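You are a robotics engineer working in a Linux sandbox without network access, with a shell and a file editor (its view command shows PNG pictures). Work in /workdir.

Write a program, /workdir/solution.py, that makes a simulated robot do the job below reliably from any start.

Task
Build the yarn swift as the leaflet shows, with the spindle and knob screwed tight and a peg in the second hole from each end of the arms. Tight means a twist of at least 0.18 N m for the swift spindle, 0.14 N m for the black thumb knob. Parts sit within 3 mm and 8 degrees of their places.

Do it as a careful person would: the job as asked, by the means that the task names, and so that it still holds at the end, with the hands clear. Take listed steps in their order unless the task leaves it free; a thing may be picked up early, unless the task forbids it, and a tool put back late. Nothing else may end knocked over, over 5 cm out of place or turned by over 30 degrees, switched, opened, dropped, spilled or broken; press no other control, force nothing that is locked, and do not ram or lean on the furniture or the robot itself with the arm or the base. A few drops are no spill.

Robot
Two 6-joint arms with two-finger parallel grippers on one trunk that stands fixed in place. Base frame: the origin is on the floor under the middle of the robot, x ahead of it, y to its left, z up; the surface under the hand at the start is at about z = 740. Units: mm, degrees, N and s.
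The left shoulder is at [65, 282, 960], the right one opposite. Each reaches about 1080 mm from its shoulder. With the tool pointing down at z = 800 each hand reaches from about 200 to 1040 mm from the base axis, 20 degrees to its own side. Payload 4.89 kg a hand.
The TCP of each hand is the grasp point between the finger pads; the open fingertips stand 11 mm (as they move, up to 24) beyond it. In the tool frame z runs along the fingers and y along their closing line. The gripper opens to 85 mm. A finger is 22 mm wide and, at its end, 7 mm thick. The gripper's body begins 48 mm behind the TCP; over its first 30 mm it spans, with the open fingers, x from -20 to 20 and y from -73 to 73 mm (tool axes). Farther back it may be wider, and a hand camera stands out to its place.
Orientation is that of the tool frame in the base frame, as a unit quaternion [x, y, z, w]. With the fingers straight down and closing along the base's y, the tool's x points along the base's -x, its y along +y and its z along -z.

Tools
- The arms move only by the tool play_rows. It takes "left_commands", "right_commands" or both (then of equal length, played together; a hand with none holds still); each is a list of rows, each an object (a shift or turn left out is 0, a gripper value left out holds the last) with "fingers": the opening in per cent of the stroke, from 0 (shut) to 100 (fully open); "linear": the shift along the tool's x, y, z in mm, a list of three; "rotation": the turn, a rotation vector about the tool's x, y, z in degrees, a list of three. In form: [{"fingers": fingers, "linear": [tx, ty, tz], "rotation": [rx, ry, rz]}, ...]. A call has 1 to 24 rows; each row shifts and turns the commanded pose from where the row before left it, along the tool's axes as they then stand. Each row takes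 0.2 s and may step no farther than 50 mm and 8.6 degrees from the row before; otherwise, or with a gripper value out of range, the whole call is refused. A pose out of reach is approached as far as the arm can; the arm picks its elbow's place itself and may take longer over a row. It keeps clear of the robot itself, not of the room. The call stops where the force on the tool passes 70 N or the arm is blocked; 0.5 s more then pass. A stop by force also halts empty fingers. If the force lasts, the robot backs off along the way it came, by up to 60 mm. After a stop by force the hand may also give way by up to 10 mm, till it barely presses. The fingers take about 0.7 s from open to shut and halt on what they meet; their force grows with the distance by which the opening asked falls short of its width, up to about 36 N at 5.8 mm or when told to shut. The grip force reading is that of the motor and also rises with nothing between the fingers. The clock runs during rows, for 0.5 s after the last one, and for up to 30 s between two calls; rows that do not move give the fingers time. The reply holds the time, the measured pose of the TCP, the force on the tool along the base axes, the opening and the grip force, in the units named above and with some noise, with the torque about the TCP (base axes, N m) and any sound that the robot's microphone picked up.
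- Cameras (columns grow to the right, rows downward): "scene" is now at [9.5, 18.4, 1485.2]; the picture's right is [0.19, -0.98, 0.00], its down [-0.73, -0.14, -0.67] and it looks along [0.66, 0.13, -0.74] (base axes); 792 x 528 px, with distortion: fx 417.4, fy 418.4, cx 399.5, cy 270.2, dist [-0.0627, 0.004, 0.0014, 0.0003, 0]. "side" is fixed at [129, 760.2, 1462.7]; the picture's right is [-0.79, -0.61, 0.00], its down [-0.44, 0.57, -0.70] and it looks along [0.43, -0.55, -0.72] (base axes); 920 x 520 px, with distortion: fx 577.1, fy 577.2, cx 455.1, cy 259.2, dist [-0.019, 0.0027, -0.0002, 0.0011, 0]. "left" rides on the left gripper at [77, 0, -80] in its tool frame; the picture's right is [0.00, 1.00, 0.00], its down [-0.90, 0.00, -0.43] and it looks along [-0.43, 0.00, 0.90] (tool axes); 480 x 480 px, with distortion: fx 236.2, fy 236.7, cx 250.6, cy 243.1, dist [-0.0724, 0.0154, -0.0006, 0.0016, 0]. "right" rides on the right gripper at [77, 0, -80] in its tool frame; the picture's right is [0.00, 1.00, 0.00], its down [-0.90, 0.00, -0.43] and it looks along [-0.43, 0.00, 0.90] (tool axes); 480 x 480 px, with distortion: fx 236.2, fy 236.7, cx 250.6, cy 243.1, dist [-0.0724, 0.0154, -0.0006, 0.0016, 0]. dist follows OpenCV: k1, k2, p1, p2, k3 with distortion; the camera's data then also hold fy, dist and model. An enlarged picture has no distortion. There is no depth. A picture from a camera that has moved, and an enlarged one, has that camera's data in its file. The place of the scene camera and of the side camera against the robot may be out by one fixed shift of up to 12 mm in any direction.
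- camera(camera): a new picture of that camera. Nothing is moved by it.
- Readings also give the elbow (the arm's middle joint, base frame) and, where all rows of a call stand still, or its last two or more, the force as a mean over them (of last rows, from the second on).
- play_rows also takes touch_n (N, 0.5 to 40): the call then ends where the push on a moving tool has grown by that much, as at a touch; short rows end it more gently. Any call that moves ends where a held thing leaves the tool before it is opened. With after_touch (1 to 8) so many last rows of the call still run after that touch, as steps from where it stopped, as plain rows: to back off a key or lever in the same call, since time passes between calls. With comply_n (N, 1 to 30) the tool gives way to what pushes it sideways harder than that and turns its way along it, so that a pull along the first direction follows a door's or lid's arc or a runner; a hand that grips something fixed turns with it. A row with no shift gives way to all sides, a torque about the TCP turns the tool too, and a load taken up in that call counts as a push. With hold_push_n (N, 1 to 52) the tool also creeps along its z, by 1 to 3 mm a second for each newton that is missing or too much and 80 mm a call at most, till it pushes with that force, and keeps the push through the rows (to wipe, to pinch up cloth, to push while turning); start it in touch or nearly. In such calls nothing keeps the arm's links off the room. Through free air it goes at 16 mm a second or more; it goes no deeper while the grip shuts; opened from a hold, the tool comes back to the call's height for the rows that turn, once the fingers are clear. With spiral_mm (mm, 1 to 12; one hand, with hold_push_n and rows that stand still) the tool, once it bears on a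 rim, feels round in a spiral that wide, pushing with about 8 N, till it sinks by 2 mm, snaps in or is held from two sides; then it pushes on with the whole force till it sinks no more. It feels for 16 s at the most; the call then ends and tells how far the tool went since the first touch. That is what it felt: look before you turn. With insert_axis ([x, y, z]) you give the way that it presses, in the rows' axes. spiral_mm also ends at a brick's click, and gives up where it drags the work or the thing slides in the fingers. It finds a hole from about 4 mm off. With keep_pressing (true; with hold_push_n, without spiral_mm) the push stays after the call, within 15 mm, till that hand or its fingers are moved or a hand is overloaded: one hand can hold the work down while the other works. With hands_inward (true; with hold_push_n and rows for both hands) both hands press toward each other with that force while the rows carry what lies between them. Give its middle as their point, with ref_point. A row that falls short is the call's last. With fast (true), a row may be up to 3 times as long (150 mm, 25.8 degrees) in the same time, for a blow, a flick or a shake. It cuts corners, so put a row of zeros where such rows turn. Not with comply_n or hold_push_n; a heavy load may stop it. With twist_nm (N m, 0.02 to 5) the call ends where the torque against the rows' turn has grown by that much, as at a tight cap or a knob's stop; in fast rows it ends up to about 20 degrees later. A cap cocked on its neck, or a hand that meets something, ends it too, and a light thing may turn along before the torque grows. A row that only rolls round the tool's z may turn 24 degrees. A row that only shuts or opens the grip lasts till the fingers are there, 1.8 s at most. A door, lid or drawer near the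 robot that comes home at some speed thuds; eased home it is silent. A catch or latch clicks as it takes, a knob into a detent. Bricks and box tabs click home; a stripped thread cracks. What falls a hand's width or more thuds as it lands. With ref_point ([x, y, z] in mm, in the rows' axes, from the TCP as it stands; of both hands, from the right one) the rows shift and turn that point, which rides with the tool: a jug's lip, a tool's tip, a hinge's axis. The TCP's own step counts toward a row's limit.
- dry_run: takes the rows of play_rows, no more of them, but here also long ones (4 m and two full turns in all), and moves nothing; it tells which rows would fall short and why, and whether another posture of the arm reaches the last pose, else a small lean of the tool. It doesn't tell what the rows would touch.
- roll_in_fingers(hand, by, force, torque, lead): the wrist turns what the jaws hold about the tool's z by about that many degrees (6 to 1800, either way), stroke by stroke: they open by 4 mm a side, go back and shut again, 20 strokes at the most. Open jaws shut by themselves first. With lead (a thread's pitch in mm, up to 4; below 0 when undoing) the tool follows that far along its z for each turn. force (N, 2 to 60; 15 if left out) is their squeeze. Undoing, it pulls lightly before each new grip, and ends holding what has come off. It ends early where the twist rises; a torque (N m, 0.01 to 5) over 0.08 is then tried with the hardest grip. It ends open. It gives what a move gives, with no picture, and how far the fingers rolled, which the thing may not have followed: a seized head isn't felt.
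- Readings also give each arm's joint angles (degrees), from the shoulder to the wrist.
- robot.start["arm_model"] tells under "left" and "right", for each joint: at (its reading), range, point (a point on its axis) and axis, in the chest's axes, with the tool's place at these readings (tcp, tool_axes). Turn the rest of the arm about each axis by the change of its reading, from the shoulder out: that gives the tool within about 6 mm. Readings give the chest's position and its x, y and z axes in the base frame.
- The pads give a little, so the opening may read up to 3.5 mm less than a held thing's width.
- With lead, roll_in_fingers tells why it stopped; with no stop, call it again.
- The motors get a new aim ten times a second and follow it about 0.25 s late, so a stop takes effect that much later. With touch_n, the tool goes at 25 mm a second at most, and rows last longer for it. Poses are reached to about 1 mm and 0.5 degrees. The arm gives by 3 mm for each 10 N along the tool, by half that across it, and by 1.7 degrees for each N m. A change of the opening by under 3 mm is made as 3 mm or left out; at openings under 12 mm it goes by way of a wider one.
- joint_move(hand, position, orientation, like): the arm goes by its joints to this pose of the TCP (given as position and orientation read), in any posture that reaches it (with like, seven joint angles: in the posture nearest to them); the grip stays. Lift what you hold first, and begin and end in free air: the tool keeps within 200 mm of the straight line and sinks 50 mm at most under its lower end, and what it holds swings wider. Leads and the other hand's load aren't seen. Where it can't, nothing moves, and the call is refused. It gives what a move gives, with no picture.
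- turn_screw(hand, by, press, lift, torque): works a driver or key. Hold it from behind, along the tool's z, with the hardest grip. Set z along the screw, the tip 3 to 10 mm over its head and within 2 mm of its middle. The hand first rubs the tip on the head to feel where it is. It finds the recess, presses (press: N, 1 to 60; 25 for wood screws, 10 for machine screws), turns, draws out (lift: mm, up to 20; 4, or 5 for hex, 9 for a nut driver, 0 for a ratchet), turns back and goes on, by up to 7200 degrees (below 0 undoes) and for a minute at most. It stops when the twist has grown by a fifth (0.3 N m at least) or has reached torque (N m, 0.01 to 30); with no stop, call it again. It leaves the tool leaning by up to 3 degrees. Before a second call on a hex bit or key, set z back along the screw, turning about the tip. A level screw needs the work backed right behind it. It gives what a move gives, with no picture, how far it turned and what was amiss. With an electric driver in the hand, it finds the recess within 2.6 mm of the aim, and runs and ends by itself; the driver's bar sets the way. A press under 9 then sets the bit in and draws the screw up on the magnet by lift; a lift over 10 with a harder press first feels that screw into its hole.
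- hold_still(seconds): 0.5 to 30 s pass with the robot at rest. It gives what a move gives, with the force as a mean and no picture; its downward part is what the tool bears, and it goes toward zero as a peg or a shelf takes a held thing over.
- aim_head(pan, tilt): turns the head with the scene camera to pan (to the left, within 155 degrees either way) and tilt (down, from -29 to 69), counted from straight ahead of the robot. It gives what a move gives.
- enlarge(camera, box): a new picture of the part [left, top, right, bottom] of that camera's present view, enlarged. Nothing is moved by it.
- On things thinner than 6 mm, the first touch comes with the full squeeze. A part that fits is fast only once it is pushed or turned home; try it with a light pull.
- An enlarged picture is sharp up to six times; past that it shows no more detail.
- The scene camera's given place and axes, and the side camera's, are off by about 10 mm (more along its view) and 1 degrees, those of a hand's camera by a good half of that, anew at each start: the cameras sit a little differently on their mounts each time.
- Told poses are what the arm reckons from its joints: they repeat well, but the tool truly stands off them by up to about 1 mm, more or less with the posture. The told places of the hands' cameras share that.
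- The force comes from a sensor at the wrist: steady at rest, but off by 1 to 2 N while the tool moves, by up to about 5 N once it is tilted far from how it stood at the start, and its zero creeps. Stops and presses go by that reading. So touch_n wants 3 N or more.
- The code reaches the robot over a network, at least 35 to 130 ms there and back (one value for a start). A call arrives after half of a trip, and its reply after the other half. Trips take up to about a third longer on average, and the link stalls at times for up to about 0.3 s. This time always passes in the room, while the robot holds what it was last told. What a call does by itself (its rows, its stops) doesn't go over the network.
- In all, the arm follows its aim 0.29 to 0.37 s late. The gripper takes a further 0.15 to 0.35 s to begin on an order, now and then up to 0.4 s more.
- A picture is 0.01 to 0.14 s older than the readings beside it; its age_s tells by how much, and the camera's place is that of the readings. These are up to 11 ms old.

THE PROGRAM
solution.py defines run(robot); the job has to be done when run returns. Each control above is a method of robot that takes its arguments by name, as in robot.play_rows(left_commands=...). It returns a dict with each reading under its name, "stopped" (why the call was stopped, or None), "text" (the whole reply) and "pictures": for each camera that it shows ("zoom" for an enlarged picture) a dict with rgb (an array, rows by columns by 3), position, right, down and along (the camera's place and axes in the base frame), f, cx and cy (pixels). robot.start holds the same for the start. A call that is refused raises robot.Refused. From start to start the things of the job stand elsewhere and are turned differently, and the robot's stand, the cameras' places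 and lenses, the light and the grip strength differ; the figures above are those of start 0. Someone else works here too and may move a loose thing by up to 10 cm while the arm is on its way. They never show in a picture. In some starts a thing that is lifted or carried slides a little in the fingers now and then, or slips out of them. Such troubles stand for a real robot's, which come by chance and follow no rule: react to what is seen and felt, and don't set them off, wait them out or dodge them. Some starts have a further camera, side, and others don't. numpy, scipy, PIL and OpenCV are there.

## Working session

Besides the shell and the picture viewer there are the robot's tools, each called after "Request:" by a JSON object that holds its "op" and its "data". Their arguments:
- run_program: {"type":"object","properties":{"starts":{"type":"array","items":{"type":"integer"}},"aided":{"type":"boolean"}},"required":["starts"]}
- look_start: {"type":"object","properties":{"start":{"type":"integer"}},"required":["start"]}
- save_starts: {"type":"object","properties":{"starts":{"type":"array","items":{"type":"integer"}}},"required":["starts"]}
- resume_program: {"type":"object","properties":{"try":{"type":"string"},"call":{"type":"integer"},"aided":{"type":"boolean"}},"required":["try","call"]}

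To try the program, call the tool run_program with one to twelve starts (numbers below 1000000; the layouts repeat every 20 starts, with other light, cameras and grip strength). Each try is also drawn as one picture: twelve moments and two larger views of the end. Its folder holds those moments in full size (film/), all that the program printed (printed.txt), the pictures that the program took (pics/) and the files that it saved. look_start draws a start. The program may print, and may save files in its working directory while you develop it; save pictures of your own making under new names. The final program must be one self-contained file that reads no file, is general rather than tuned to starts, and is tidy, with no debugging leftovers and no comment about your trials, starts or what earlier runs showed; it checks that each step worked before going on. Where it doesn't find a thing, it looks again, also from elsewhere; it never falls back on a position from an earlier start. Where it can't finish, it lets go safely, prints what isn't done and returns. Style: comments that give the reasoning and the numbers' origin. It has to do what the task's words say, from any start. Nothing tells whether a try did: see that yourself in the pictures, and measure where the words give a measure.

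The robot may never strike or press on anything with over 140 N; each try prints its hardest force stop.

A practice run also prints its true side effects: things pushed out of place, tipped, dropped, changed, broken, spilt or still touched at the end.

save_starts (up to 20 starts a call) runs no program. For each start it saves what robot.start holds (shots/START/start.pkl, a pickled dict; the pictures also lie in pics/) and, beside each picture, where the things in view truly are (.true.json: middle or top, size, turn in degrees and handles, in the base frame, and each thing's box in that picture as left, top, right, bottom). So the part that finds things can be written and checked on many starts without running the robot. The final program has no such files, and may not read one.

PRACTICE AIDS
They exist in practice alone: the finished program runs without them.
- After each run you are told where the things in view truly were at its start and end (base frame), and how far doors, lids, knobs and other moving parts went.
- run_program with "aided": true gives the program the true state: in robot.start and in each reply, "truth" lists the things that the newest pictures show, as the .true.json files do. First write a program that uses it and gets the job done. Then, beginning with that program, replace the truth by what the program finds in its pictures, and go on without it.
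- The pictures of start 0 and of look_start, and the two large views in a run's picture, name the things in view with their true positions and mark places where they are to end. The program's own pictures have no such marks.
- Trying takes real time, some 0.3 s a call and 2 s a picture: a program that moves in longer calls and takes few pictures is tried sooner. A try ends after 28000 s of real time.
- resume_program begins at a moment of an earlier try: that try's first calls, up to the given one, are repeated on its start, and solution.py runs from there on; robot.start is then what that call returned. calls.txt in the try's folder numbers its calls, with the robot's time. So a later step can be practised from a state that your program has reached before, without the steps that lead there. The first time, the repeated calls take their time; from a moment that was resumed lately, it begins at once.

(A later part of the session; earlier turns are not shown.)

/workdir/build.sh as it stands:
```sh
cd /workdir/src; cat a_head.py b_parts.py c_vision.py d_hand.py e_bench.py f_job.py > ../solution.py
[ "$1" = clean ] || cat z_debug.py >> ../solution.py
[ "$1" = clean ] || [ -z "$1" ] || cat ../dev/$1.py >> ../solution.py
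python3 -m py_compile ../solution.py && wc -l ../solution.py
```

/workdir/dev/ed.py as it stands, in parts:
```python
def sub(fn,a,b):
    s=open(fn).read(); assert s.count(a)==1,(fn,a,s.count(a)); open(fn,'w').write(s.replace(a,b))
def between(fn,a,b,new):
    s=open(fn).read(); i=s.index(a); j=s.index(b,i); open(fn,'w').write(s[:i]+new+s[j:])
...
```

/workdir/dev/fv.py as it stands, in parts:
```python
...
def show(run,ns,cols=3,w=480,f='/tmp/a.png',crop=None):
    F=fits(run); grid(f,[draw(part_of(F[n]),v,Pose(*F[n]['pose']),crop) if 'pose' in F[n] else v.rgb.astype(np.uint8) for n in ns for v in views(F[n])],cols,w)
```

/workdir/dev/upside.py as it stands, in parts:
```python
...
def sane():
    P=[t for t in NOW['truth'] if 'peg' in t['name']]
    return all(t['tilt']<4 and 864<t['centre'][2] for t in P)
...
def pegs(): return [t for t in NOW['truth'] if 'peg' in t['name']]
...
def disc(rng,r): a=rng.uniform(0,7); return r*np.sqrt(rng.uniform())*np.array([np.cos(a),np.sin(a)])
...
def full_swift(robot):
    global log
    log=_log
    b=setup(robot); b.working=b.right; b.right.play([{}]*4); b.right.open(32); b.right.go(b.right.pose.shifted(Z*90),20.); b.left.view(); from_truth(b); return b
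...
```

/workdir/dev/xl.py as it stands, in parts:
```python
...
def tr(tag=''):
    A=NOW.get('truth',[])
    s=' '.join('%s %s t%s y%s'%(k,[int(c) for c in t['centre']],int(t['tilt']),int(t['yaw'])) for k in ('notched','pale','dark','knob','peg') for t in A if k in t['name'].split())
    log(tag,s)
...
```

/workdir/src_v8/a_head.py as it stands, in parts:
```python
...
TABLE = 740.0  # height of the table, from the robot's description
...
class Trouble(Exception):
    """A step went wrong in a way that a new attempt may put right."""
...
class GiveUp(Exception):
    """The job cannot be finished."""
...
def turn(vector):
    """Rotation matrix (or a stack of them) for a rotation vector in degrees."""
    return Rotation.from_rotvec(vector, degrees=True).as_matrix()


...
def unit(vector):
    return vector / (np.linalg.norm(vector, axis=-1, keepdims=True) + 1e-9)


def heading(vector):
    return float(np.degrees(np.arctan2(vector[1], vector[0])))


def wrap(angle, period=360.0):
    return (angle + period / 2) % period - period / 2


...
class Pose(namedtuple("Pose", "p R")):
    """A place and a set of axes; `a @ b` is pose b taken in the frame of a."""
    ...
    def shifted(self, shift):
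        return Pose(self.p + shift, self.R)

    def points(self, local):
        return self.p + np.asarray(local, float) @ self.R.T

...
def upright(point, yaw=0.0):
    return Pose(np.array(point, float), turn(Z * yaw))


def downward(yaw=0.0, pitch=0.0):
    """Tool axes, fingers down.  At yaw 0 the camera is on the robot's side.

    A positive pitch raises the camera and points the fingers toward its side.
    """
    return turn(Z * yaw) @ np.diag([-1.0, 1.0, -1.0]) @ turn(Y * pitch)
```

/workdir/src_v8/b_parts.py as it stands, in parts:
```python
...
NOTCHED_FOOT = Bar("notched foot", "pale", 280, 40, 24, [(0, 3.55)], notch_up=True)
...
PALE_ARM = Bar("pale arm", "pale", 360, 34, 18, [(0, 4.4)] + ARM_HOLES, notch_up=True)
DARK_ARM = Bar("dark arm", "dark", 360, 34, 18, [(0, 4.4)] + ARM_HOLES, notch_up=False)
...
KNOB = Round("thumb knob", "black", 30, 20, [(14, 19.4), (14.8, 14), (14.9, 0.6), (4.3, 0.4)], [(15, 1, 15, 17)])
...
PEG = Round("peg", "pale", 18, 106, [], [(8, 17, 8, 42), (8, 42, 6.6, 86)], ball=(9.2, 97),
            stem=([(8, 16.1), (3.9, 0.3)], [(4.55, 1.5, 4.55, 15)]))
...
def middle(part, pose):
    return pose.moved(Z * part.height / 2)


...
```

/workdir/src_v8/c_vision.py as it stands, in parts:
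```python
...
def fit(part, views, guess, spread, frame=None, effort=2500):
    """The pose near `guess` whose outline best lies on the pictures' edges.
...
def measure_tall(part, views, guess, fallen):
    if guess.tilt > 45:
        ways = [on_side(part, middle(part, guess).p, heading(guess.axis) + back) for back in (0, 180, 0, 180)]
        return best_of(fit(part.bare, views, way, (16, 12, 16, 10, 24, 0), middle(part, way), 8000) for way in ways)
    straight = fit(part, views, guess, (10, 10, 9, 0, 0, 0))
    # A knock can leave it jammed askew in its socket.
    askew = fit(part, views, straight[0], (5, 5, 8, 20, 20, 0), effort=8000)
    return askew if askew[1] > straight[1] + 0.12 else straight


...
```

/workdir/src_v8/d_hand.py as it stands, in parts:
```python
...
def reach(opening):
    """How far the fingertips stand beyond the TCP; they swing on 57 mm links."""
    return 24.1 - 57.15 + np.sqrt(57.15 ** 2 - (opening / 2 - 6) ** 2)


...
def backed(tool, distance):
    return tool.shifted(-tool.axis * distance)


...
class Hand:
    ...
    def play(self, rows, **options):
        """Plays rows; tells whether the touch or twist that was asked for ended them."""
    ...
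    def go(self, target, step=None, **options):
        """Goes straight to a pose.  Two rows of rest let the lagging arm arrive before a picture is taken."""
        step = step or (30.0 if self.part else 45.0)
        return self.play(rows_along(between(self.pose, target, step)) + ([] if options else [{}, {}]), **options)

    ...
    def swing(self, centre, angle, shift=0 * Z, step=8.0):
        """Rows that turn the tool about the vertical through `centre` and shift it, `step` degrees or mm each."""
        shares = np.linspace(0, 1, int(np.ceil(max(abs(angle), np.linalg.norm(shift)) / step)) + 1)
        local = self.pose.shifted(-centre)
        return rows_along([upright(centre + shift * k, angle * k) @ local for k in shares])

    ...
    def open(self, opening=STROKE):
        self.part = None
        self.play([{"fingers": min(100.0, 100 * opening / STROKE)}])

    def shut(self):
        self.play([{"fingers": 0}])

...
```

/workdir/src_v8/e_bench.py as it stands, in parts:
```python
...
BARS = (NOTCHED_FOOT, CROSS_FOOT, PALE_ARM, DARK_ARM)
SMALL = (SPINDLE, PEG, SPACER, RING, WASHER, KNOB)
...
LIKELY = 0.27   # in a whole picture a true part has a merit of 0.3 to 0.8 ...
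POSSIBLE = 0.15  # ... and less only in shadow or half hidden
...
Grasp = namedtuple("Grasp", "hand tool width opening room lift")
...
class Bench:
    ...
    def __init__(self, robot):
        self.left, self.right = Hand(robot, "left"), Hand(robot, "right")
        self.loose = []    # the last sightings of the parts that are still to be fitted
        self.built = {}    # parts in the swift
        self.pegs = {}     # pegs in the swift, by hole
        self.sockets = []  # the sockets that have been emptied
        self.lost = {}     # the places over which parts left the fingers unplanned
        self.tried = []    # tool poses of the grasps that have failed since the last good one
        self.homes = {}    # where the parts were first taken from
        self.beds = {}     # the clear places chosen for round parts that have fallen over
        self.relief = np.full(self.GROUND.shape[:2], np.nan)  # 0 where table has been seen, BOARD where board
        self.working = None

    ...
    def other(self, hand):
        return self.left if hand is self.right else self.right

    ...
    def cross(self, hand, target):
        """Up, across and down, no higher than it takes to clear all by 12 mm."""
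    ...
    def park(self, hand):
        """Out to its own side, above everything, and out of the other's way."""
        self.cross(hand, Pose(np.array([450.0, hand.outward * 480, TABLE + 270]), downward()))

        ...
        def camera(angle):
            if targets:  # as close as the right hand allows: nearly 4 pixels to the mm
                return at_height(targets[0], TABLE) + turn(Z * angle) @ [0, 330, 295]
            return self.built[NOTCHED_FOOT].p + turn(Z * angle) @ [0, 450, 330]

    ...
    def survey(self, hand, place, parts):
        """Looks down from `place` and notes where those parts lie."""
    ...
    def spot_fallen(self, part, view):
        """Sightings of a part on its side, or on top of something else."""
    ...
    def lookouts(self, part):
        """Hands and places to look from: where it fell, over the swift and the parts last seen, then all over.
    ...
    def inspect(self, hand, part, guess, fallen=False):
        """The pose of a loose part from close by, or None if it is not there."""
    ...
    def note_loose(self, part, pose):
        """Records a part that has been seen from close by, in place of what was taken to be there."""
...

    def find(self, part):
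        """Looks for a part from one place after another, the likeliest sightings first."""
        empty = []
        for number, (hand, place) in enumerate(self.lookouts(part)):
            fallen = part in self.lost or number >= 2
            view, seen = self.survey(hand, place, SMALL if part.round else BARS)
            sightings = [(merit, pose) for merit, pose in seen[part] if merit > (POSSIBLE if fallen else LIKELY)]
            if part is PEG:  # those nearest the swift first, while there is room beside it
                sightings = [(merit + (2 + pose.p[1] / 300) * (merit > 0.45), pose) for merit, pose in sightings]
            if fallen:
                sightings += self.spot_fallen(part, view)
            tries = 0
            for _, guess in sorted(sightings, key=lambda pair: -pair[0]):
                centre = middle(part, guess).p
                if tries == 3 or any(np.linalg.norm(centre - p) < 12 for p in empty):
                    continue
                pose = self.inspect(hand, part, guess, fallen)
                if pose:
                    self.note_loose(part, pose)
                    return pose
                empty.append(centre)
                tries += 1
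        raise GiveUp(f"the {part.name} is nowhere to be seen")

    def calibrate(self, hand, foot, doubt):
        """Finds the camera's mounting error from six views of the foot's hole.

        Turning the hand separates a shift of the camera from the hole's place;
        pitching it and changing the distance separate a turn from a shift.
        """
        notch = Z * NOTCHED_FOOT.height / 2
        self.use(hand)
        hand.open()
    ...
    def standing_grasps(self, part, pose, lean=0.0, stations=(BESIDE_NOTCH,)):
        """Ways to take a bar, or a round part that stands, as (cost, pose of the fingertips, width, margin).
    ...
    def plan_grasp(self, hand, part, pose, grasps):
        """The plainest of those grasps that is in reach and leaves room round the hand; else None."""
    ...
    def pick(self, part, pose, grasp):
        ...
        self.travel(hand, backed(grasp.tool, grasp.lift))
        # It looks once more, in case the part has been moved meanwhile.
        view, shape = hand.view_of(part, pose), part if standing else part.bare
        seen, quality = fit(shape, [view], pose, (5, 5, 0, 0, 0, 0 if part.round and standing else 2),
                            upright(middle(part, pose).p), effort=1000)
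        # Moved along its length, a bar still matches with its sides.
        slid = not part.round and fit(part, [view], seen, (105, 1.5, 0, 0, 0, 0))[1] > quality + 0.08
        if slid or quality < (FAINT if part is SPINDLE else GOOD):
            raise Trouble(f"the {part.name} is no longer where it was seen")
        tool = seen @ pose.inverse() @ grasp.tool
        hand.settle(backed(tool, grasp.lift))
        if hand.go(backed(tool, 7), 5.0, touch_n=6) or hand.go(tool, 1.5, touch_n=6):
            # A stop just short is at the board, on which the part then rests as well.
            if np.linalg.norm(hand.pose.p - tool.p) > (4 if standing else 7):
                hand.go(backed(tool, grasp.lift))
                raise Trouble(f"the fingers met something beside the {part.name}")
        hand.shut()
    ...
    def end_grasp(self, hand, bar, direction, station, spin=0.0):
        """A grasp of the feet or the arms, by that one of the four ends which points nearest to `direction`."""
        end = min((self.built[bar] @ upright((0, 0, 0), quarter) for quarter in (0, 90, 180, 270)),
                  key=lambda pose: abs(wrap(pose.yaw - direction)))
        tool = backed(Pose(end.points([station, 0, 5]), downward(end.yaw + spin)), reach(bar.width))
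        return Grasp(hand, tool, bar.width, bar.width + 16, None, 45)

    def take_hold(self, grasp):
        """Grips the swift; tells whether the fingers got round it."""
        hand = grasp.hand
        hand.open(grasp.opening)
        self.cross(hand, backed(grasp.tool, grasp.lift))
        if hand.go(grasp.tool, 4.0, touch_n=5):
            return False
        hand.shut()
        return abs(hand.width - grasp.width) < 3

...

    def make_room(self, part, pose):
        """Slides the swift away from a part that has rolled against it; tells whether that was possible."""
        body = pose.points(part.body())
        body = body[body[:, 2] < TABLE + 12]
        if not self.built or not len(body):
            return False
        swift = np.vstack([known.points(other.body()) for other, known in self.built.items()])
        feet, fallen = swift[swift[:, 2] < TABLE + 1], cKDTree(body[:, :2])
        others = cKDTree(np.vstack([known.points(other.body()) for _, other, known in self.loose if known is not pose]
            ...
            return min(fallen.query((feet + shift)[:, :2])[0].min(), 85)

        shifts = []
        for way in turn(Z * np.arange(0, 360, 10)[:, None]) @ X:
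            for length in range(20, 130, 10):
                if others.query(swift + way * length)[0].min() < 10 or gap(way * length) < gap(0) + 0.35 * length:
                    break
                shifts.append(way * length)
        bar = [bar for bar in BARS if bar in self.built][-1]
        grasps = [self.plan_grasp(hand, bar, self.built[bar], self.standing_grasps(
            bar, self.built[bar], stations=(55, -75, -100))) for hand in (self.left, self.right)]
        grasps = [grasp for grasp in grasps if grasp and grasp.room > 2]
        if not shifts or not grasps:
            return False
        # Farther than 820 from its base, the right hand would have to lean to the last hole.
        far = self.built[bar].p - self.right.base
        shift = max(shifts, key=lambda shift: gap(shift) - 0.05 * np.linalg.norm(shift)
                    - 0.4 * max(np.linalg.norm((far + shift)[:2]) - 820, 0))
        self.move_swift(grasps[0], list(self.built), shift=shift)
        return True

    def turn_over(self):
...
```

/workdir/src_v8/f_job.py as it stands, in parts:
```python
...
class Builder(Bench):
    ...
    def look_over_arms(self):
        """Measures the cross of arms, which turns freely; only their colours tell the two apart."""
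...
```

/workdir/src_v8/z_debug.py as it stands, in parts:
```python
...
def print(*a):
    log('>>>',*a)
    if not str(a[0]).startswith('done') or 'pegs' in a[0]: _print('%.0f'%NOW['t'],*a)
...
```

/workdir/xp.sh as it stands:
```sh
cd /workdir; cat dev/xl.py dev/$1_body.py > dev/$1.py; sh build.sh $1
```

```bash
cd /workdir/dev; cat ed.py; cat > e30.py <<'EOF'
from ed import *
between(B,'    def take_hold(self, grasp):','    def make_room(self, part, pose):','''    def take_hold(self, grasp, shut=True):
        """Sets the fingers round a part of the swift; tells whether they got there."""
        hand = grasp.hand
        hand.open(grasp.opening)
        self.cross(hand, backed(grasp.tool, grasp.lift))
        if hand.go(grasp.tool, 4.0, touch_n=5):
            return False
        if shut:
            hand.shut()
        return not shut or abs(hand.width - grasp.width) < 3

    def move_swift(self, grasp, parts, angle=0.0, shift=0 * Z):
        """Slowly turns or slides those parts of the swift.

        The jolt of shutting fingers would shake pegs out; so if there are any, one open finger pushes.
        """
        hand, centre = grasp.hand, self.built[NOTCHED_FOOT].p
        slack = unit(shift + angle * np.cross(Z, grasp.tool.p - centre)) * (grasp.opening - grasp.width) / 2
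        moves = [(0, slack), (angle, shift), (0, -turn(Z * angle) @ slack)] if self.pegs else [(angle, shift)]
        self.park(self.other(hand))
        self.working = hand
        if self.take_hold(grasp, shut=not self.pegs):
            for move in moves:
                hand.play(hand.swing(centre, *move, step=1.5))
            for part in parts:
                self.built[part] = self.built[part].shifted(shift) @ upright((0, 0, 0), angle)
            self.pegs = {hole: upright(centre + shift, angle) @ pose.shifted(-centre)
                         for hole, pose in self.pegs.items()}
        hand.open(grasp.opening)
        hand.go(hand.pose.shifted(Z * 50))

''')
sub(B,'''        self.move_swift(grasps[0], list(self.built), shift=shift)
        return True
''','''        if self.pegs:  # a finger that pushes the knob, square on, turns neither feet nor arms
            tips = Pose(self.built[KNOB].points(Z * 4), downward(wrap(heading(shift) - 90, 180)))
            grasps = [Grasp(self.right, backed(tips, reach(KNOB.width)), KNOB.width, KNOB.width + 16, 8, 45)]
        else:
            grasps = [self.plan_grasp(hand, bar, self.built[bar], self.standing_grasps(
                bar, self.built[bar], stations=(55, -75, -100))) for hand in (self.left, self.right)]
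        grasps = [grasp for grasp in grasps if grasp and grasp.room > 2]
        if grasps:
            self.move_swift(grasps[0], list(self.built), shift=shift)
        return bool(grasps)
''')
sub(B,'''        bar = [bar for bar in BARS if bar in self.built][-1]
        grasps = [self.plan_grasp(hand, bar, self.built[bar], self.standing_grasps(
            bar, self.built[bar], stations=(55, -75, -100))) for hand in (self.left, self.right)]
        grasps = [grasp for grasp in grasps if grasp and grasp.room > 2]
        if not shifts or not grasps:
            return False
''','''        if not shifts:
            return False
        bar = [bar for bar in BARS if bar in self.built][-1]
''')
EOF
python3 e30.py; cd ..; sed -n '/def make_room/,/def turn_over/p' src/e_bench.py; grep -nE "MOVED|no grasp|grasp .* peg|>>>" runs/054_start152/log.txt | tail -30 | cut -c1-170;  grep -nE "MOVED|no grasp|grasp .* peg|>>>" runs/054_start154/log.txt | tail -50 | cut -c1-170
```

```text
def sub(fn,a,b):
    s=open(fn).read(); assert s.count(a)==1,(fn,a,s.count(a)); open(fn,'w').write(s.replace(a,b))
def between(fn,a,b,new):
    s=open(fn).read(); i=s.index(a); j=s.index(b,i); open(fn,'w').write(s[:i]+new+s[j:])
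A,P,V,H,B,J,D=['/workdir/src/'+f+'.py' for f in ('a_head','b_parts','c_vision','d_hand','e_bench','f_job','z_debug')]
    def make_room(self, part, pose):
        """Slides the swift away from a part that has rolled against it; tells whether that was possible."""
        body = pose.points(part.body())
        body = body[body[:, 2] < TABLE + 12]
        if not self.built or not len(body):
            return False
        swift = np.vstack([known.points(other.body()) for other, known in self.built.items()])
        feet, fallen = swift[swift[:, 2] < TABLE + 1], cKDTree(body[:, :2])
        others = cKDTree(np.vstack([known.points(other.body()) for _, other, known in self.loose if known is not pose]
                                   + [self.patch(self.relief != 0)]))

        def gap(shift):
            return min(fallen.query((feet + shift)[:, :2])[0].min(), 85)

        shifts = []
        for way in turn(Z * np.arange(0, 360, 10)[:, None]) @ X:
            for length in range(20, 130, 10):
                if others.query(swift + way * length)[0].min() < 10 or gap(way * length) < gap(0) + 0.35 * length:
                    break
                shifts.append(way * length)
        if not shifts:
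            return False
        bar = [bar for bar in BARS if bar in self.built][-1]
        # Farther than 820 from its base, the right hand would have to lean to the last hole.
        far = self.built[bar].p - self.right.base
        shift = max(shifts, key=lambda shift: gap(shift) - 0.05 * np.linalg.norm(shift)
                    - 0.4 * max(np.linalg.norm((far + shift)[:2]) - 820, 0))
        if self.pegs:  # a finger that pushes the knob, square on, turns neither feet nor arms
            tips = Pose(self.built[KNOB].points(Z * 4), downward(wrap(heading(shift) - 90, 180)))
            grasps = [Grasp(self.right, backed(tips, reach(KNOB.width)), KNOB.width, KNOB.width + 16, 8, 45)]
        else:
            grasps = [self.plan_grasp(hand, bar, self.built[bar], self.standing_grasps(
                bar, self.built[bar], stations=(55, -75, -100))) for hand in (self.left, self.right)]
        grasps = [grasp for grasp in grasps if grasp and grasp.room > 2]
        if grasps:
            self.move_swift(grasps[0], list(self.built), shift=shift)
        return bool(grasps)

    def turn_over(self):
913:1914.0 c1111   no grasp left peg [ 638.4 -109.1  747.1] tilt 88.2 yaw -146.9
918:1947.3 c1121   MOVED 0 [-13.9  78.8   0. ]
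926:1971.3 c1133   grasp left peg [853.3 165.4 748. ] tilt 89.1 yaw -149.9 tool yaw 30 pitch 30 open 23.5 room 8.0
927:1971.3 c1133   no grasp right peg [853.3 165.4 748. ] tilt 89.1 yaw -149.9
932:2002.5 c1143   MOVED 0 [-27.4 -75.2   0. ]
944:2030.6 c1161   grasp right peg [753.2 -63.9 747.1] tilt 88.8 yaw 21.6 tool yaw 22 pitch 0 open 31.5 room 8.0
945:2030.6 c1161   grasp left peg [753.2 -63.9 747.1] tilt 88.8 yaw 21.6 tool yaw 22 pitch 0 open 31.5 room 8.0
959:2082.1 c1188   no grasp right peg [ 637.9 -109.4  748. ] tilt 89.6 yaw -147.2
960:2082.1 c1188   no grasp left peg [ 637.9 -109.4  748. ] tilt 89.6 yaw -147.2
964:2111.5 c1198   MOVED 0 [27.4 75.2  0. ]
972:2131.2 c1209   grasp right peg [ 638.1 -109.3  747.6] tilt 89.5 yaw -147.2 tool yaw 33 pitch 0 open 31.5 room 8.0
973:2131.2 c1209   grasp left peg [ 638.1 -109.3  747.6] tilt 89.5 yaw -147.2 tool yaw 33 pitch 0 open 31.5 room 8.0
985:2174.6 c1234   grasp right peg [ 620.4 -366.3  741.2] tilt 15.6 yaw -0.9 tool yaw -1 pitch -14 open 33.5 room 8.0
987:2178.7 c1237 >>> the peg is no longer where it was seen; starting this step again
993:2190.9 c1246   grasp right peg [ 620.9 -371.3  739.6] tilt 15.0 yaw -0.7 tool yaw 20 pitch -15 open 33.5 room 8.0
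995:2195.5 c1249 >>> the peg is no longer where it was seen; starting this step again
1001:2208.1 c1258   grasp right peg [ 620.7 -376.1  738.3] tilt 13.6 yaw -0.3 tool yaw -21 pitch -12 open 33.5 room 8.0
1003:2212.6 c1261 >>> the peg is no longer where it was seen; starting this step again
1009:2225.1 c1270   grasp right peg [ 620.5 -378.6  738.7] tilt 13.5 yaw -0.1 tool yaw 41 pitch -11 open 33.5 room 8.0
1011:2230.2 c1273 >>> the peg is no longer where it was seen; starting this step again
1017:2243.1 c1282   grasp right peg [ 619.4 -352.4  746.7] tilt 20.7 yaw -1.9 tool yaw 18 pitch -18 open 33.5 room 8.0
1019:2247.6 c1285 >>> the peg is no longer where it was seen; starting this step again
1025:2260.6 c1294   grasp right peg [ 621.  -375.5  738.5] tilt 13.9 yaw -0.3 tool yaw 93 pitch -12 open 33.5 room 6.6
1027:2266.8 c1297 >>> the peg is no longer where it was seen; starting this step again
1033:2281.1 c1306   grasp right peg [ 620.6 -367.7  741. ] tilt 15.3 yaw -0.8 tool yaw -41 pitch -6 open 33.5 room 8.0
1035:2286.6 c1309 >>> the peg is no longer where it was seen; starting this step again
1041:2299.4 c1318   grasp right peg [ 620.8 -374.7  737.9] tilt 13.5 yaw -0.4 tool yaw -60 pitch -4 open 33.5 room 8.0
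1043:2304.8 c1321 >>> the peg is no longer where it was seen; starting this step again
1044:2308.5 c1323 >>> stopped, because the peg could not be fitted
1045:2308.5 c1323 >>> not done: set the four pegs
603:1465.4 c801   no grasp left thumb knob [ 526.5 -272.1  760.6] tilt 90.0 yaw -90.1
664:1717.3 c924 >>> the thumb knob is tight at 0.34 N m
665:1717.3 c924 >>> done: screw on the knob
673:1729.4 c936   grasp right peg [ 710.2 -175.   747. ] tilt 0.0 yaw 0.0 tool yaw -0 pitch 0 open 33.5 room 8.0
680:1760.7 c954 >>> the peg was dropped; starting this step again
688:1780.2 c972 >>> the peg is not in its place
696:1795.3 c983   grasp right peg [ 710.3 -250.   747. ] tilt 0.0 yaw 0.0 tool yaw -0 pitch 0 open 33.5 room 8.0
729:1853.0 c1029   grasp right peg [ 630.3 -325.1  747. ] tilt 0.0 yaw 0.0 tool yaw -90 pitch -10 open 33.5 room 3.4
762:1931.0 c1083   grasp right peg [ 710.4 -325.1  747. ] tilt 0.0 yaw 0.0 tool yaw -0 pitch 0 open 33.5 room 8.0
771:1964.9 c1101 >>> the peg was dropped; starting this step again
779:1993.9 c1122 >>> a peg has come out of its hole
782:2001.6 c1129 >>> a peg has come out of its hole
785:2014.6 c1137 >>> the peg is not in its place
795:2032.0 c1148   grasp right peg [ 783.8 -134.9  747.1] tilt 89.4 yaw 148.9 tool yaw -31 pitch 30 open 23.5 room 8.0
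796:2032.0 c1148   grasp left peg [ 783.8 -134.9  747.1] tilt 89.4 yaw 148.9 tool yaw -11 pitch 15 open 33.5 room 6.1
810:2084.5 c1176   grasp right peg [ 531.5 -236.4  752.8] tilt 88.5 yaw -89.9 tool yaw -90 pitch 52 open 31.5 room 8.0
845:2148.5 c1221   grasp left peg [521.5 269.4 746.9] tilt 88.5 yaw -36.5 tool yaw -37 pitch 0 open 31.5 room 8.0
846:2148.5 c1221   grasp right peg [521.5 269.4 746.9] tilt 88.5 yaw -36.5 tool yaw -37 pitch 0 open 31.5 room 8.0
853:2179.1 c1238 >>> the peg was dropped; starting this step again
861:2202.6 c1250   grasp right peg [695.5  25.2 747. ] tilt 88.7 yaw 20.8 tool yaw 1 pitch 0 open 33.5 room 8.0
862:2202.6 c1250   grasp left peg [695.5  25.2 747. ] tilt 88.7 yaw 20.8 tool yaw 21 pitch 30 open 31.5 room 8.0
876:2252.9 c1276   grasp right peg [ 530.7 -237.4  752.4] tilt 88.4 yaw -90.6 tool yaw -91 pitch 52 open 31.5 room 8.0
906:2321.5 c1322   MOVED 10.804109739867258 0
912:2339.4 c1335 >>> a peg has come out of its hole
915:2347.5 c1342 >>> a peg has come out of its hole
925:2367.8 c1356   grasp right peg [ 731.4 -440.6  745.7] tilt 84.5 yaw 81.2 tool yaw 81 pitch -30 open 31.5 room 8.0
926:2367.8 c1356   grasp left peg [ 731.4 -440.6  745.7] tilt 84.5 yaw 81.2 tool yaw 101 pitch 45 open 33.5 room 8.0
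935:2398.7 c1372 >>> the peg was dropped; starting this step again
943:2412.6 c1381   no grasp right peg [478.1 -80.8 746.6] tilt 88.4 yaw 29.7
944:2412.6 c1381   no grasp left peg [478.1 -80.8 746.6] tilt 88.4 yaw 29.7
948:2445.2 c1392   MOVED 0 [  0. 100.   0.]
956:2463.5 c1402   grasp right peg [478.1 -81.2 746.9] tilt 88.9 yaw 29.9 tool yaw 30 pitch 0 open 31.5 room 8.0
957:2463.5 c1402   grasp left peg [478.1 -81.2 746.9] tilt 88.9 yaw 29.9 tool yaw 30 pitch 0 open 31.5 room 8.0
971:2508.7 c1427   grasp right peg [ 530.7 -149.5  752.6] tilt 88.6 yaw -90.0 tool yaw -90 pitch 52 open 31.5 room 8.0
1006:2570.9 c1473   grasp left peg [730.9 166.8 747.2] tilt 88.6 yaw -18.3 tool yaw -18 pitch 0 open 31.5 room 8.0
1007:2570.9 c1473   grasp right peg [730.9 166.8 747.2] tilt 88.6 yaw -18.3 tool yaw -18 pitch -15 open 31.5 room 8.0
1021:2633.2 c1503   grasp right peg [ 502.2 -149.   753.1] tilt 88.6 yaw -90.3 tool yaw -90 pitch 52 open 31.5 room 8.0
1056:2698.9 c1550   no grasp right peg [506.7 261.5 747.3] tilt 88.9 yaw -22.9
1057:2698.9 c1550   no grasp left peg [506.7 261.5 747.3] tilt 88.9 yaw -22.9
1063:2732.9 c1561   MOVED 0 [ 17.4 -98.5   0. ]
1075:2767.6 c1578   grasp right peg [506.4 264.  746.6] tilt 88.6 yaw -21.8 tool yaw -22 pitch 0 open 31.5 room 8.0
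1076:2767.6 c1578   grasp left peg [506.4 264.  746.6] tilt 88.6 yaw -21.8 tool yaw -22 pitch 0 open 31.5 room 8.0
1090:2820.3 c1605   grasp right peg [ 546.  -236.2  753.8] tilt 88.8 yaw -89.9 tool yaw -90 pitch 52 open 31.5 room 8.0
1125:2919.0 c1671   grasp left peg [755.6 325.8 755.1] tilt 91.8 yaw -134.8 tool yaw 45 pitch 0 open 31.5 room 8.0
1126:2919.0 c1671   grasp right peg [755.6 325.8 755.1] tilt 91.8 yaw -134.8 tool yaw 45 pitch -15 open 31.5 room 8.0
1140:2983.1 c1702   grasp right peg [ 502.5 -157.2  752.2] tilt 88.4 yaw -90.1 tool yaw -90 pitch 52 open 31.5 room 8.0
1169:3057.7 c1757 >>> a peg has come out of its hole
1172:3065.7 c1764 >>> a peg has come out of its hole
1239:3186.8 c1842 >>> stopped, because the peg is nowhere to be seen
1240:3186.8 c1842 >>> not done: set the four pegs
```

```bash
cd /workdir; sed -n 972,1003p runs/054_start152/log.txt | cut -c1-200; cat dev/fv.py
```

```text
2131.2 c1209   grasp right peg [ 638.1 -109.3  747.6] tilt 89.5 yaw -147.2 tool yaw 33 pitch 0 open 31.5 room 8.0
2131.2 c1209   grasp left peg [ 638.1 -109.3  747.6] tilt 89.5 yaw -147.2 tool yaw 33 pitch 0 open 31.5 room 8.0
2136.4 c1212     spot peg 800 []
2136.4 c1212   survey#582 right [ 611.3 -291.4 1070.3]
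2136.4 c1212   clear place [ 682. -302.  746.]
2141.4 c1215   fit#583 pick peg q 0.86 [ 638.4 -109.3  747.6] tilt 89.5 yaw -147.3 d [0.3 0.1 0. ] | ERR [-0.2  0.1 -1. ] tilt 89
2150.5 c1221   shut w 15.7 [ 588.  -142.2  765.5]
2161.4 c1225        r {'touch_n': 4} STOP p [ 682.7 -309.3  771.1] yaw 90.0 F [-0.4  0.7 -1.1] Tz -0.04 w 15.4
2169.5 c1230     spot peg 800 ['0.64@606,-388', '0.36@605,-352']
2169.5 c1230   survey#584 right [ 682.4 -309.7 1069.9]
2169.5 c1230     spot peg lying ['0.52@605,-366', '0.48@682,-303', '0.40@798,129', '0.39@683,-317', '0.38@605,-347']
2174.6 c1234   fit#585 measure_tall peg q 0.16 [ 595.7 -381.4  739.1] tilt 0.0 yaw 0.0 d [-10.    6.8  -7.9] | ERR [-10.3 -15.4  38.1] tilt 89
2174.6 c1234   fit#586 measure_tall peg q 0.45 [ 620.4 -366.3  741.2] tilt 15.6 yaw -0.9 d [24.7 15.1  2.1] | ERR [ 1.9 -7.2 38.3] tilt 89
2174.6 c1234   grasp right peg [ 620.4 -366.3  741.2] tilt 15.6 yaw -0.9 tool yaw -1 pitch -14 open 33.5 room 8.0
2178.7 c1237   fit#587 pick peg q 0.06 [ 620.6 -361.3  741.2] tilt 15.6 yaw -0.9 d [0.3 5.  0. ] | ERR [ 2.1 -2.2 38.3] tilt 89
2178.7 c1237 >>> the peg is no longer where it was seen; starting this step again
2185.7 c1242     spot peg 800 ['0.63@606,-388', '0.43@606,-357', '0.38@603,-330']
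2185.7 c1242   survey#588 right [ 681.6 -309.3 1069.6]
2185.7 c1242     spot peg lying ['0.52@605,-366', '0.51@803,133', '0.50@682,-303', '0.39@683,-282', '0.39@683,-317']
2190.9 c1246   fit#589 measure_tall peg q 0.17 [ 596.  -381.9  738.9] tilt 0.0 yaw 0.0 d [-9.7  6.5 -8.1] | ERR [-10.  -15.9  37.9] tilt 89
2190.9 c1246   fit#590 measure_tall peg q 0.43 [ 620.9 -371.3  739.6] tilt 15.0 yaw -0.7 d [24.8 10.6  0.7] | ERR [  2.1 -10.3  36.8] tilt 89
2190.9 c1246   grasp right peg [ 620.9 -371.3  739.6] tilt 15.0 yaw -0.7 tool yaw 20 pitch -15 open 33.5 room 8.0
2195.5 c1249   fit#591 pick peg q 0.10 [ 623.8 -371.1  739.6] tilt 15.0 yaw -0.7 d [3.  0.2 0. ] | ERR [  5.1 -10.1  36.8] tilt 89
2195.5 c1249 >>> the peg is no longer where it was seen; starting this step again
2202.8 c1254     spot peg 800 ['0.65@606,-388', '0.43@605,-358', '0.38@603,-330']
2202.8 c1254   survey#592 right [ 682.  -309.8 1069.4]
2202.8 c1254     spot peg lying ['0.55@802,131', '0.52@605,-366', '0.49@682,-303', '0.40@683,-318', '0.40@808,137']
2208.1 c1258   fit#593 measure_tall peg q 0.15 [ 595.7 -382.1  740.7] tilt 0.0 yaw 0.0 d [-10.    6.3  -6.3] | ERR [-10.3 -16.1  39.7] tilt 89
2208.1 c1258   fit#594 measure_tall peg q 0.47 [ 620.7 -376.1  738.3] tilt 13.6 yaw -0.3 d [25.1  5.9 -2.4] | ERR [  2.5 -12.2  35.8] tilt 89
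2208.1 c1258   grasp right peg [ 620.7 -376.1  738.3] tilt 13.6 yaw -0.3 tool yaw -21 pitch -12 open 33.5 room 8.0
2212.6 c1261   fit#595 pick peg q 0.02 [ 621.5 -374.7  738.3] tilt 13.6 yaw -0.3 d [0.8 1.4 0. ] | ERR [  3.3 -10.8  35.8] tilt 89
2212.6 c1261 >>> the peg is no longer where it was seen; starting this step again
from vt import *
import re
np.set_printoptions(precision=1,suppress=True,linewidth=160)
def fits(run):
    out={}; import glob
    for fn in sorted(glob.glob(f'/workdir/runs/{run}/fits*.pkl')):
        f=open(fn,'rb')
        while True:
            try: d=pickle.load(f)
            except Exception: break
            out[d['n']]=d
    for l in open(f'/workdir/runs/{run}/log.txt'):
        m=re.search(r'fit#(\d+).*ERR \[(.*?)\] tilt (\d+)',l)
        if m and int(m[1]) in out: out[int(m[1])]['err']=np.array([float(x) for x in m[2].split()]); out[int(m[1])]['ttilt']=int(m[3])
    return out
def views(d):
    V=[View(dict(raw,rgb=cv2.imdecode(png,1)),mount) for raw,mount,call,png in d['views']]
    for v,c in zip(V,d.get('cams',[])): v.camera=Pose(*c)
    return V
def part_of(d): return eval(d['part'])
def centre(d): return Pose(*d['pose']).points(Z*part_of(d).height/2)-d['err']
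def show(run,ns,cols=3,w=480,f='/tmp/a.png',crop=None):
    F=fits(run); grid(f,[draw(part_of(F[n]),v,Pose(*F[n]['pose']),crop) if 'pose' in F[n] else v.rgb.astype(np.uint8) for n in ns for v in views(F[n])],cols,w)
```

```bash
cd /workdir/dev; cat vt.py | head -30; python3 -c "
from fv import *
show('054_start152',[584,586,587],cols=4,w=400)"; cd ..; echo; grep -hE "measure_tall" runs/05[2-4]_start*/log.txt | awk '{for(i=1;i<=NF;i++) if($i=="tilt"){t=$(i+1);break}; if(t>2 && t<45 && $7>0.27) print}' | cut -c1-170 | awk '{k++; if(k<=400) print}' | grep -E "tilt (1[0-9]|2[0-9]|[5-9])\.[0-9] yaw" | head -60
```

```text
import sys,time,pickle,os
from ds import *
exec(''.join(open('/workdir/src/'+f).read() for f in ('a_head.py','b_parts.py','c_vision.py','d_hand.py','e_bench.py')))
KEY={'notched':NOTCHED_FOOT,'cross':CROSS_FOOT,'pale':PALE_ARM,'dark':DARK_ARM,'spacer':SPACER,'ring':RING,'washer':WASHER,'knob':KNOB,'spindle':SPINDLE,'peg':PEG}
def truth(T,k): return [t for t in T if k+' ' in t['name']+' ']
def tpose(t,part): return upright(np.array(t['centre'])-Z*part.height/2,t['yaw'])
def draw(part,view,pose,crop=None):
    im=view.rgb.astype(np.uint8).copy(); s=2; im=cv2.resize(im,None,fx=s,fy=s,interpolation=cv2.INTER_CUBIC)
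    o=visible_outline(part,view,pose); ax=pose.R[None]
    if part.round: ax=facing(view,pose.p[None],ax)
    u,v=view.place(o[:,:3],pose.p[None],ax); m,_=edge_match(part,o,view,pose.p[None],pose.R[None],(0.6,))
    for a,b,c in zip(u[0],v[0],m[0]): cv2.circle(im,(int((a+.5)*s*16-8),int((b+.5)*s*16-8)),28,(0,255,0) if c>.5 else (255,0,0),-1,cv2.LINE_AA,4)
    if crop:
        cu,cv=(u.min()+u.max())/2*s,(v.min()+v.max())/2*s; r=max(np.ptp(u),np.ptp(v))*s*0.65
        im=cv2.getRectSubPix(im,(int(2*r),int(2*r)),(float(cu),float(cv)))
    return im
def mounts(s):
    return pickle.load(open('/tmp/mounts.pkl','rb'))[s]

2174.6 c1234   fit#586 measure_tall peg q 0.45 [ 620.4 -366.3  741.2] tilt 15.6 yaw -0.9 d [24.7 15.1  2.1] | ERR [ 1.9 -7.2 38.3] tilt 89
2190.9 c1246   fit#590 measure_tall peg q 0.43 [ 620.9 -371.3  739.6] tilt 15.0 yaw -0.7 d [24.8 10.6  0.7] | ERR [  2.1 -10.3  36.8] tilt 89
2208.1 c1258   fit#594 measure_tall peg q 0.47 [ 620.7 -376.1  738.3] tilt 13.6 yaw -0.3 d [25.1  5.9 -2.4] | ERR [  2.5 -12.2  35.8] tilt 89
2225.1 c1270   fit#598 measure_tall peg q 0.46 [ 620.5 -378.6  738.7] tilt 13.5 yaw -0.1 d [24.7  3.5 -1. ] | ERR [  2.1 -13.5  36.3] tilt 89
2243.1 c1282   fit#602 measure_tall peg q 0.38 [ 619.4 -352.4  746.7] tilt 20.7 yaw -1.9 d [23.9 28.4  6.1] | ERR [ 1.  -0.4 42.3] tilt 89
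2260.6 c1294   fit#606 measure_tall peg q 0.46 [ 621.  -375.5  738.5] tilt 13.9 yaw -0.3 d [25.2  7.6 -1.5] | ERR [  2.5 -12.   36. ] tilt 89
2281.1 c1306   fit#610 measure_tall peg q 0.48 [ 620.6 -367.7  741. ] tilt 15.3 yaw -0.8 d [24.6 14.2  2.4] | ERR [ 2.  -7.9 38.2] tilt 89
2299.4 c1318   fit#614 measure_tall peg q 0.45 [ 620.8 -374.7  737.9] tilt 13.5 yaw -0.4 d [24.6  7.1 -1.6] | ERR [  2.7 -11.6  35.4] tilt 89
```

View /tmp/a.png

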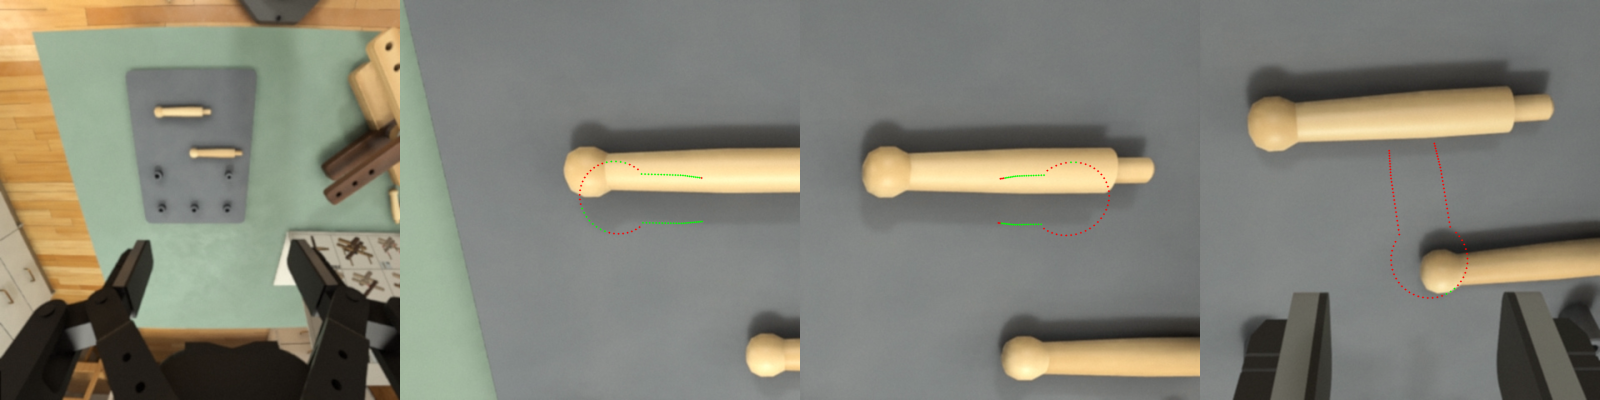

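```bash
cd /workdir; python3 - <<'EOF'
import re,glob,numpy as np,collections
R=collections.defaultdict(list)
for f in glob.glob('runs/0[45][0-9]_start*/log.txt'):
    groups=collections.defaultdict(list)
    for l in open(f):
        m=re.search(r'c(\d+) +fit#\d+ (measure_tall|measure_disc|measure_loose|<genexpr>|<listcomp>) (.*?) q ([\d.]+) \[(.*?)\] tilt ([\d.]+).*ERR \[(.*?)\] tilt (\d+)',l)
        if m: groups[m[1],m[3]].append((float(m[4]),float(m[6]),np.linalg.norm([float(x) for x in m[7].split()]),int(m[8]),f))
    for (c,name),g in groups.items():
        q,t,e,tt,f=max(g); R[name,'lying' if 45<t<135 else 'stand','true' if e<5 else 'false'].append(q)
for k in sorted(R):
    v=np.sort(R[k]); print(k,len(v),v[:6] if k[2]=='true' else v[-8:])
EOF
```

```text
('brass washer', 'lying', 'false') 1 [0.15]
('brass washer', 'stand', 'false') 3 [0.19 0.69 0.71]
('brass washer', 'stand', 'true') 78 [0.51 0.56 0.58 0.61 0.62 0.63]
('cross foot', 'stand', 'true') 75 [0.73 0.73 0.73 0.73 0.73 0.73]
('dark arm', 'lying', 'false') 1 [0.75]
('dark arm', 'stand', 'true') 51 [0.67 0.72 0.73 0.73 0.73 0.73]
('notched foot', 'stand', 'false') 21 [0.41 0.42 0.42 0.43 0.43 0.45 0.46 0.47]
('notched foot', 'stand', 'true') 143 [0.74 0.76 0.76 0.77 0.77 0.77]
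('nylon ring', 'lying', 'true') 2 [0.48 0.6 ]
('nylon ring', 'stand', 'true') 65 [0.52 0.55 0.7  0.7  0.73 0.75]
('pale arm', 'stand', 'true') 47 [0.71 0.73 0.73 0.73 0.73 0.74]
('peg', 'lying', 'false') 100 [0.3  0.31 0.31 0.31 0.31 0.33 0.34 0.34]
('peg', 'lying', 'true') 83 [0.47 0.53 0.53 0.54 0.54 0.56]
('peg', 'stand', 'false') 68 [0.48 0.57 0.59 0.63 0.65 0.66 0.67 0.68]
('peg', 'stand', 'true') 552 [0.4  0.44 0.46 0.48 0.52 0.52]
('spacer', 'lying', 'false') 3 [0.13 0.2  0.2 ]
('spacer', 'lying', 'true') 31 [0.41 0.45 0.46 0.47 0.48 0.49]
('spacer', 'stand', 'true') 62 [0.61 0.71 0.76 0.76 0.77 0.78]
('spindle', 'lying', 'false') 113 [0.38 0.39 0.4  0.4  0.4  0.43 0.44 0.45]
('spindle', 'lying', 'true') 69 [0.31 0.32 0.34 0.34 0.34 0.34]
('spindle', 'stand', 'false') 45 [0.13 0.13 0.14 0.14 0.14 0.15 0.16 0.35]
('spindle', 'stand', 'true') 227 [0.34 0.34 0.35 0.35 0.35 0.36]
('thumb knob', 'lying', 'false') 387 [0.39 0.39 0.39 0.4  0.47 0.48 0.49 0.54]
('thumb knob', 'lying', 'true') 15 [0.37 0.41 0.42 0.42 0.44 0.47]
('thumb knob', 'stand', 'false') 91 [0.37 0.37 0.37 0.37 0.37 0.38 0.4  0.42]
('thumb knob', 'stand', 'true') 88 [0.31 0.36 0.42 0.42 0.43 0.45]
```

```bash
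cd /workdir/dev; cat > e31.py <<'EOF'
from ed import *
sub(B,'''        self.homes = {}    # where''','''        self.missed = []   # and the places at which the last look before a grasp did not show the part
        self.homes = {}    # where''')
between(B,'    def find(self, part):','    def calibrate(','''    def search(self, part):
        """Yields the poses at which a part shows, looking from one place after another, the likeliest first."""
        looked = []
        for number, (hand, place) in enumerate(self.lookouts(part)):
            fallen = part in self.lost or number >= 2
            view, seen = self.survey(hand, place, SMALL if part.round else BARS)
            sightings = [(merit, pose) for merit, pose in seen[part] if merit > (POSSIBLE if fallen else LIKELY)]
            if part is PEG:  # those nearest the swift first, while there is room beside it
                sightings = [(merit + (2 + pose.p[1] / 300) * (merit > 0.45), pose) for merit, pose in sightings]
            if fallen:
                sightings += self.spot_fallen(part, view)
            most = len(looked) + 3
            for _, guess in sorted(sightings, key=lambda pair: -pair[0]):
                centre = middle(part, guess).p
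                if len(looked) < most and all(np.linalg.norm(centre - p) > 12 for p in looked):
                    looked.append(centre)
                    pose = self.inspect(hand, part, guess, fallen)
                    if pose:
                        yield pose

    def find(self, part):
        """The pose of a loose part.  What has misled the hand twice is tried again only if there is nothing else."""
        found = None
        for pose in self.search(part):
            found = found or pose
            if sum(np.linalg.norm(middle(part, pose).p - place) < 18 for place in self.missed) < 2:
                found = pose
                break
        if not found:
            raise GiveUp(f"the {part.name} is nowhere to be seen")
        self.note_loose(part, found)
        return found

''')
sub(B,'''            raise Trouble(f"the {part.name} is no longer where it was seen")''','''            self.missed.append(middle(part, pose).p)
            raise Trouble(f"the {part.name} is no longer where it was seen")''')
sub(B,'''        self.tried = []
        self.homes.setdefault''','''        self.tried, self.missed = [], []
        self.homes.setdefault''')
sub(V,'''    askew = fit(part, views, straight[0], (5, 5, 8, 20, 20, 0), effort=8000)
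    return askew if askew[1] > straight[1] + 0.12 else straight''','''    askew = fit(part, views, straight[0], (5, 5, 8, 20, 20, 0), effort=8000)
    return askew if askew[1] > straight[1] + 0.12 and askew[0].p[2] > TABLE + 3 else straight''')
EOF
python3 e31.py; cat > pu_body.py <<'EOF'
def _run(robot):
    b=full_swift(robot); rng=np.random.default_rng(int(time.time())); b.park(b.left); b.look_over_arms(); tr('start')
    home=b.built[NOTCHED_FOOT].p
    for k in range(24):
        if k%2==0:
            shift=(home+np.r_[disc(rng,35),0]-b.built[NOTCHED_FOOT].p)*[1,1,0]
            tips=Pose(b.built[KNOB].points(Z*4),downward(wrap(heading(shift)-90,180)))
            b.move_swift(Grasp(b.right,backed(tips,reach(30)),30,46,8,45),list(b.built),shift=shift)
        else:
            angle=wrap(b.built[NOTCHED_FOOT].yaw+rng.uniform(-25,25)-b.built[PALE_ARM].yaw,180)
            b.move_swift(b.end_grasp(b.right,PALE_ARM,-45-angle/2,55),(PALE_ARM,DARK_ARM),angle)
        want=b.built[PALE_ARM]; b.look_over_arms(); got=b.built[PALE_ARM]
        b.right.robot.camera(camera='scene')
        _print(k,'off',(got.p-want.p)[:2],'%.1f'%wrap(got.yaw-want.yaw),[(t['tilt'],t['yaw']) for t in pegs()],[t['yaw'] for t in NOW['truth'] if t['name'].split()[0] in('notched','black')]); tr('after')
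        if not sane(): _print('BOOM'); break
EOF
cd ..; sh xp.sh pu; grep -n "full_swift" dev/*_body.py | head -3
```

```text
2442 ../solution.py
dev/pu_body.py:2:    b=full_swift(robot); rng=np.random.default_rng(int(time.time())); b.park(b.left); b.look_over_arms(); tr('start')
dev/q3_body.py:2:    b=full_swift(robot); R=b.right
```

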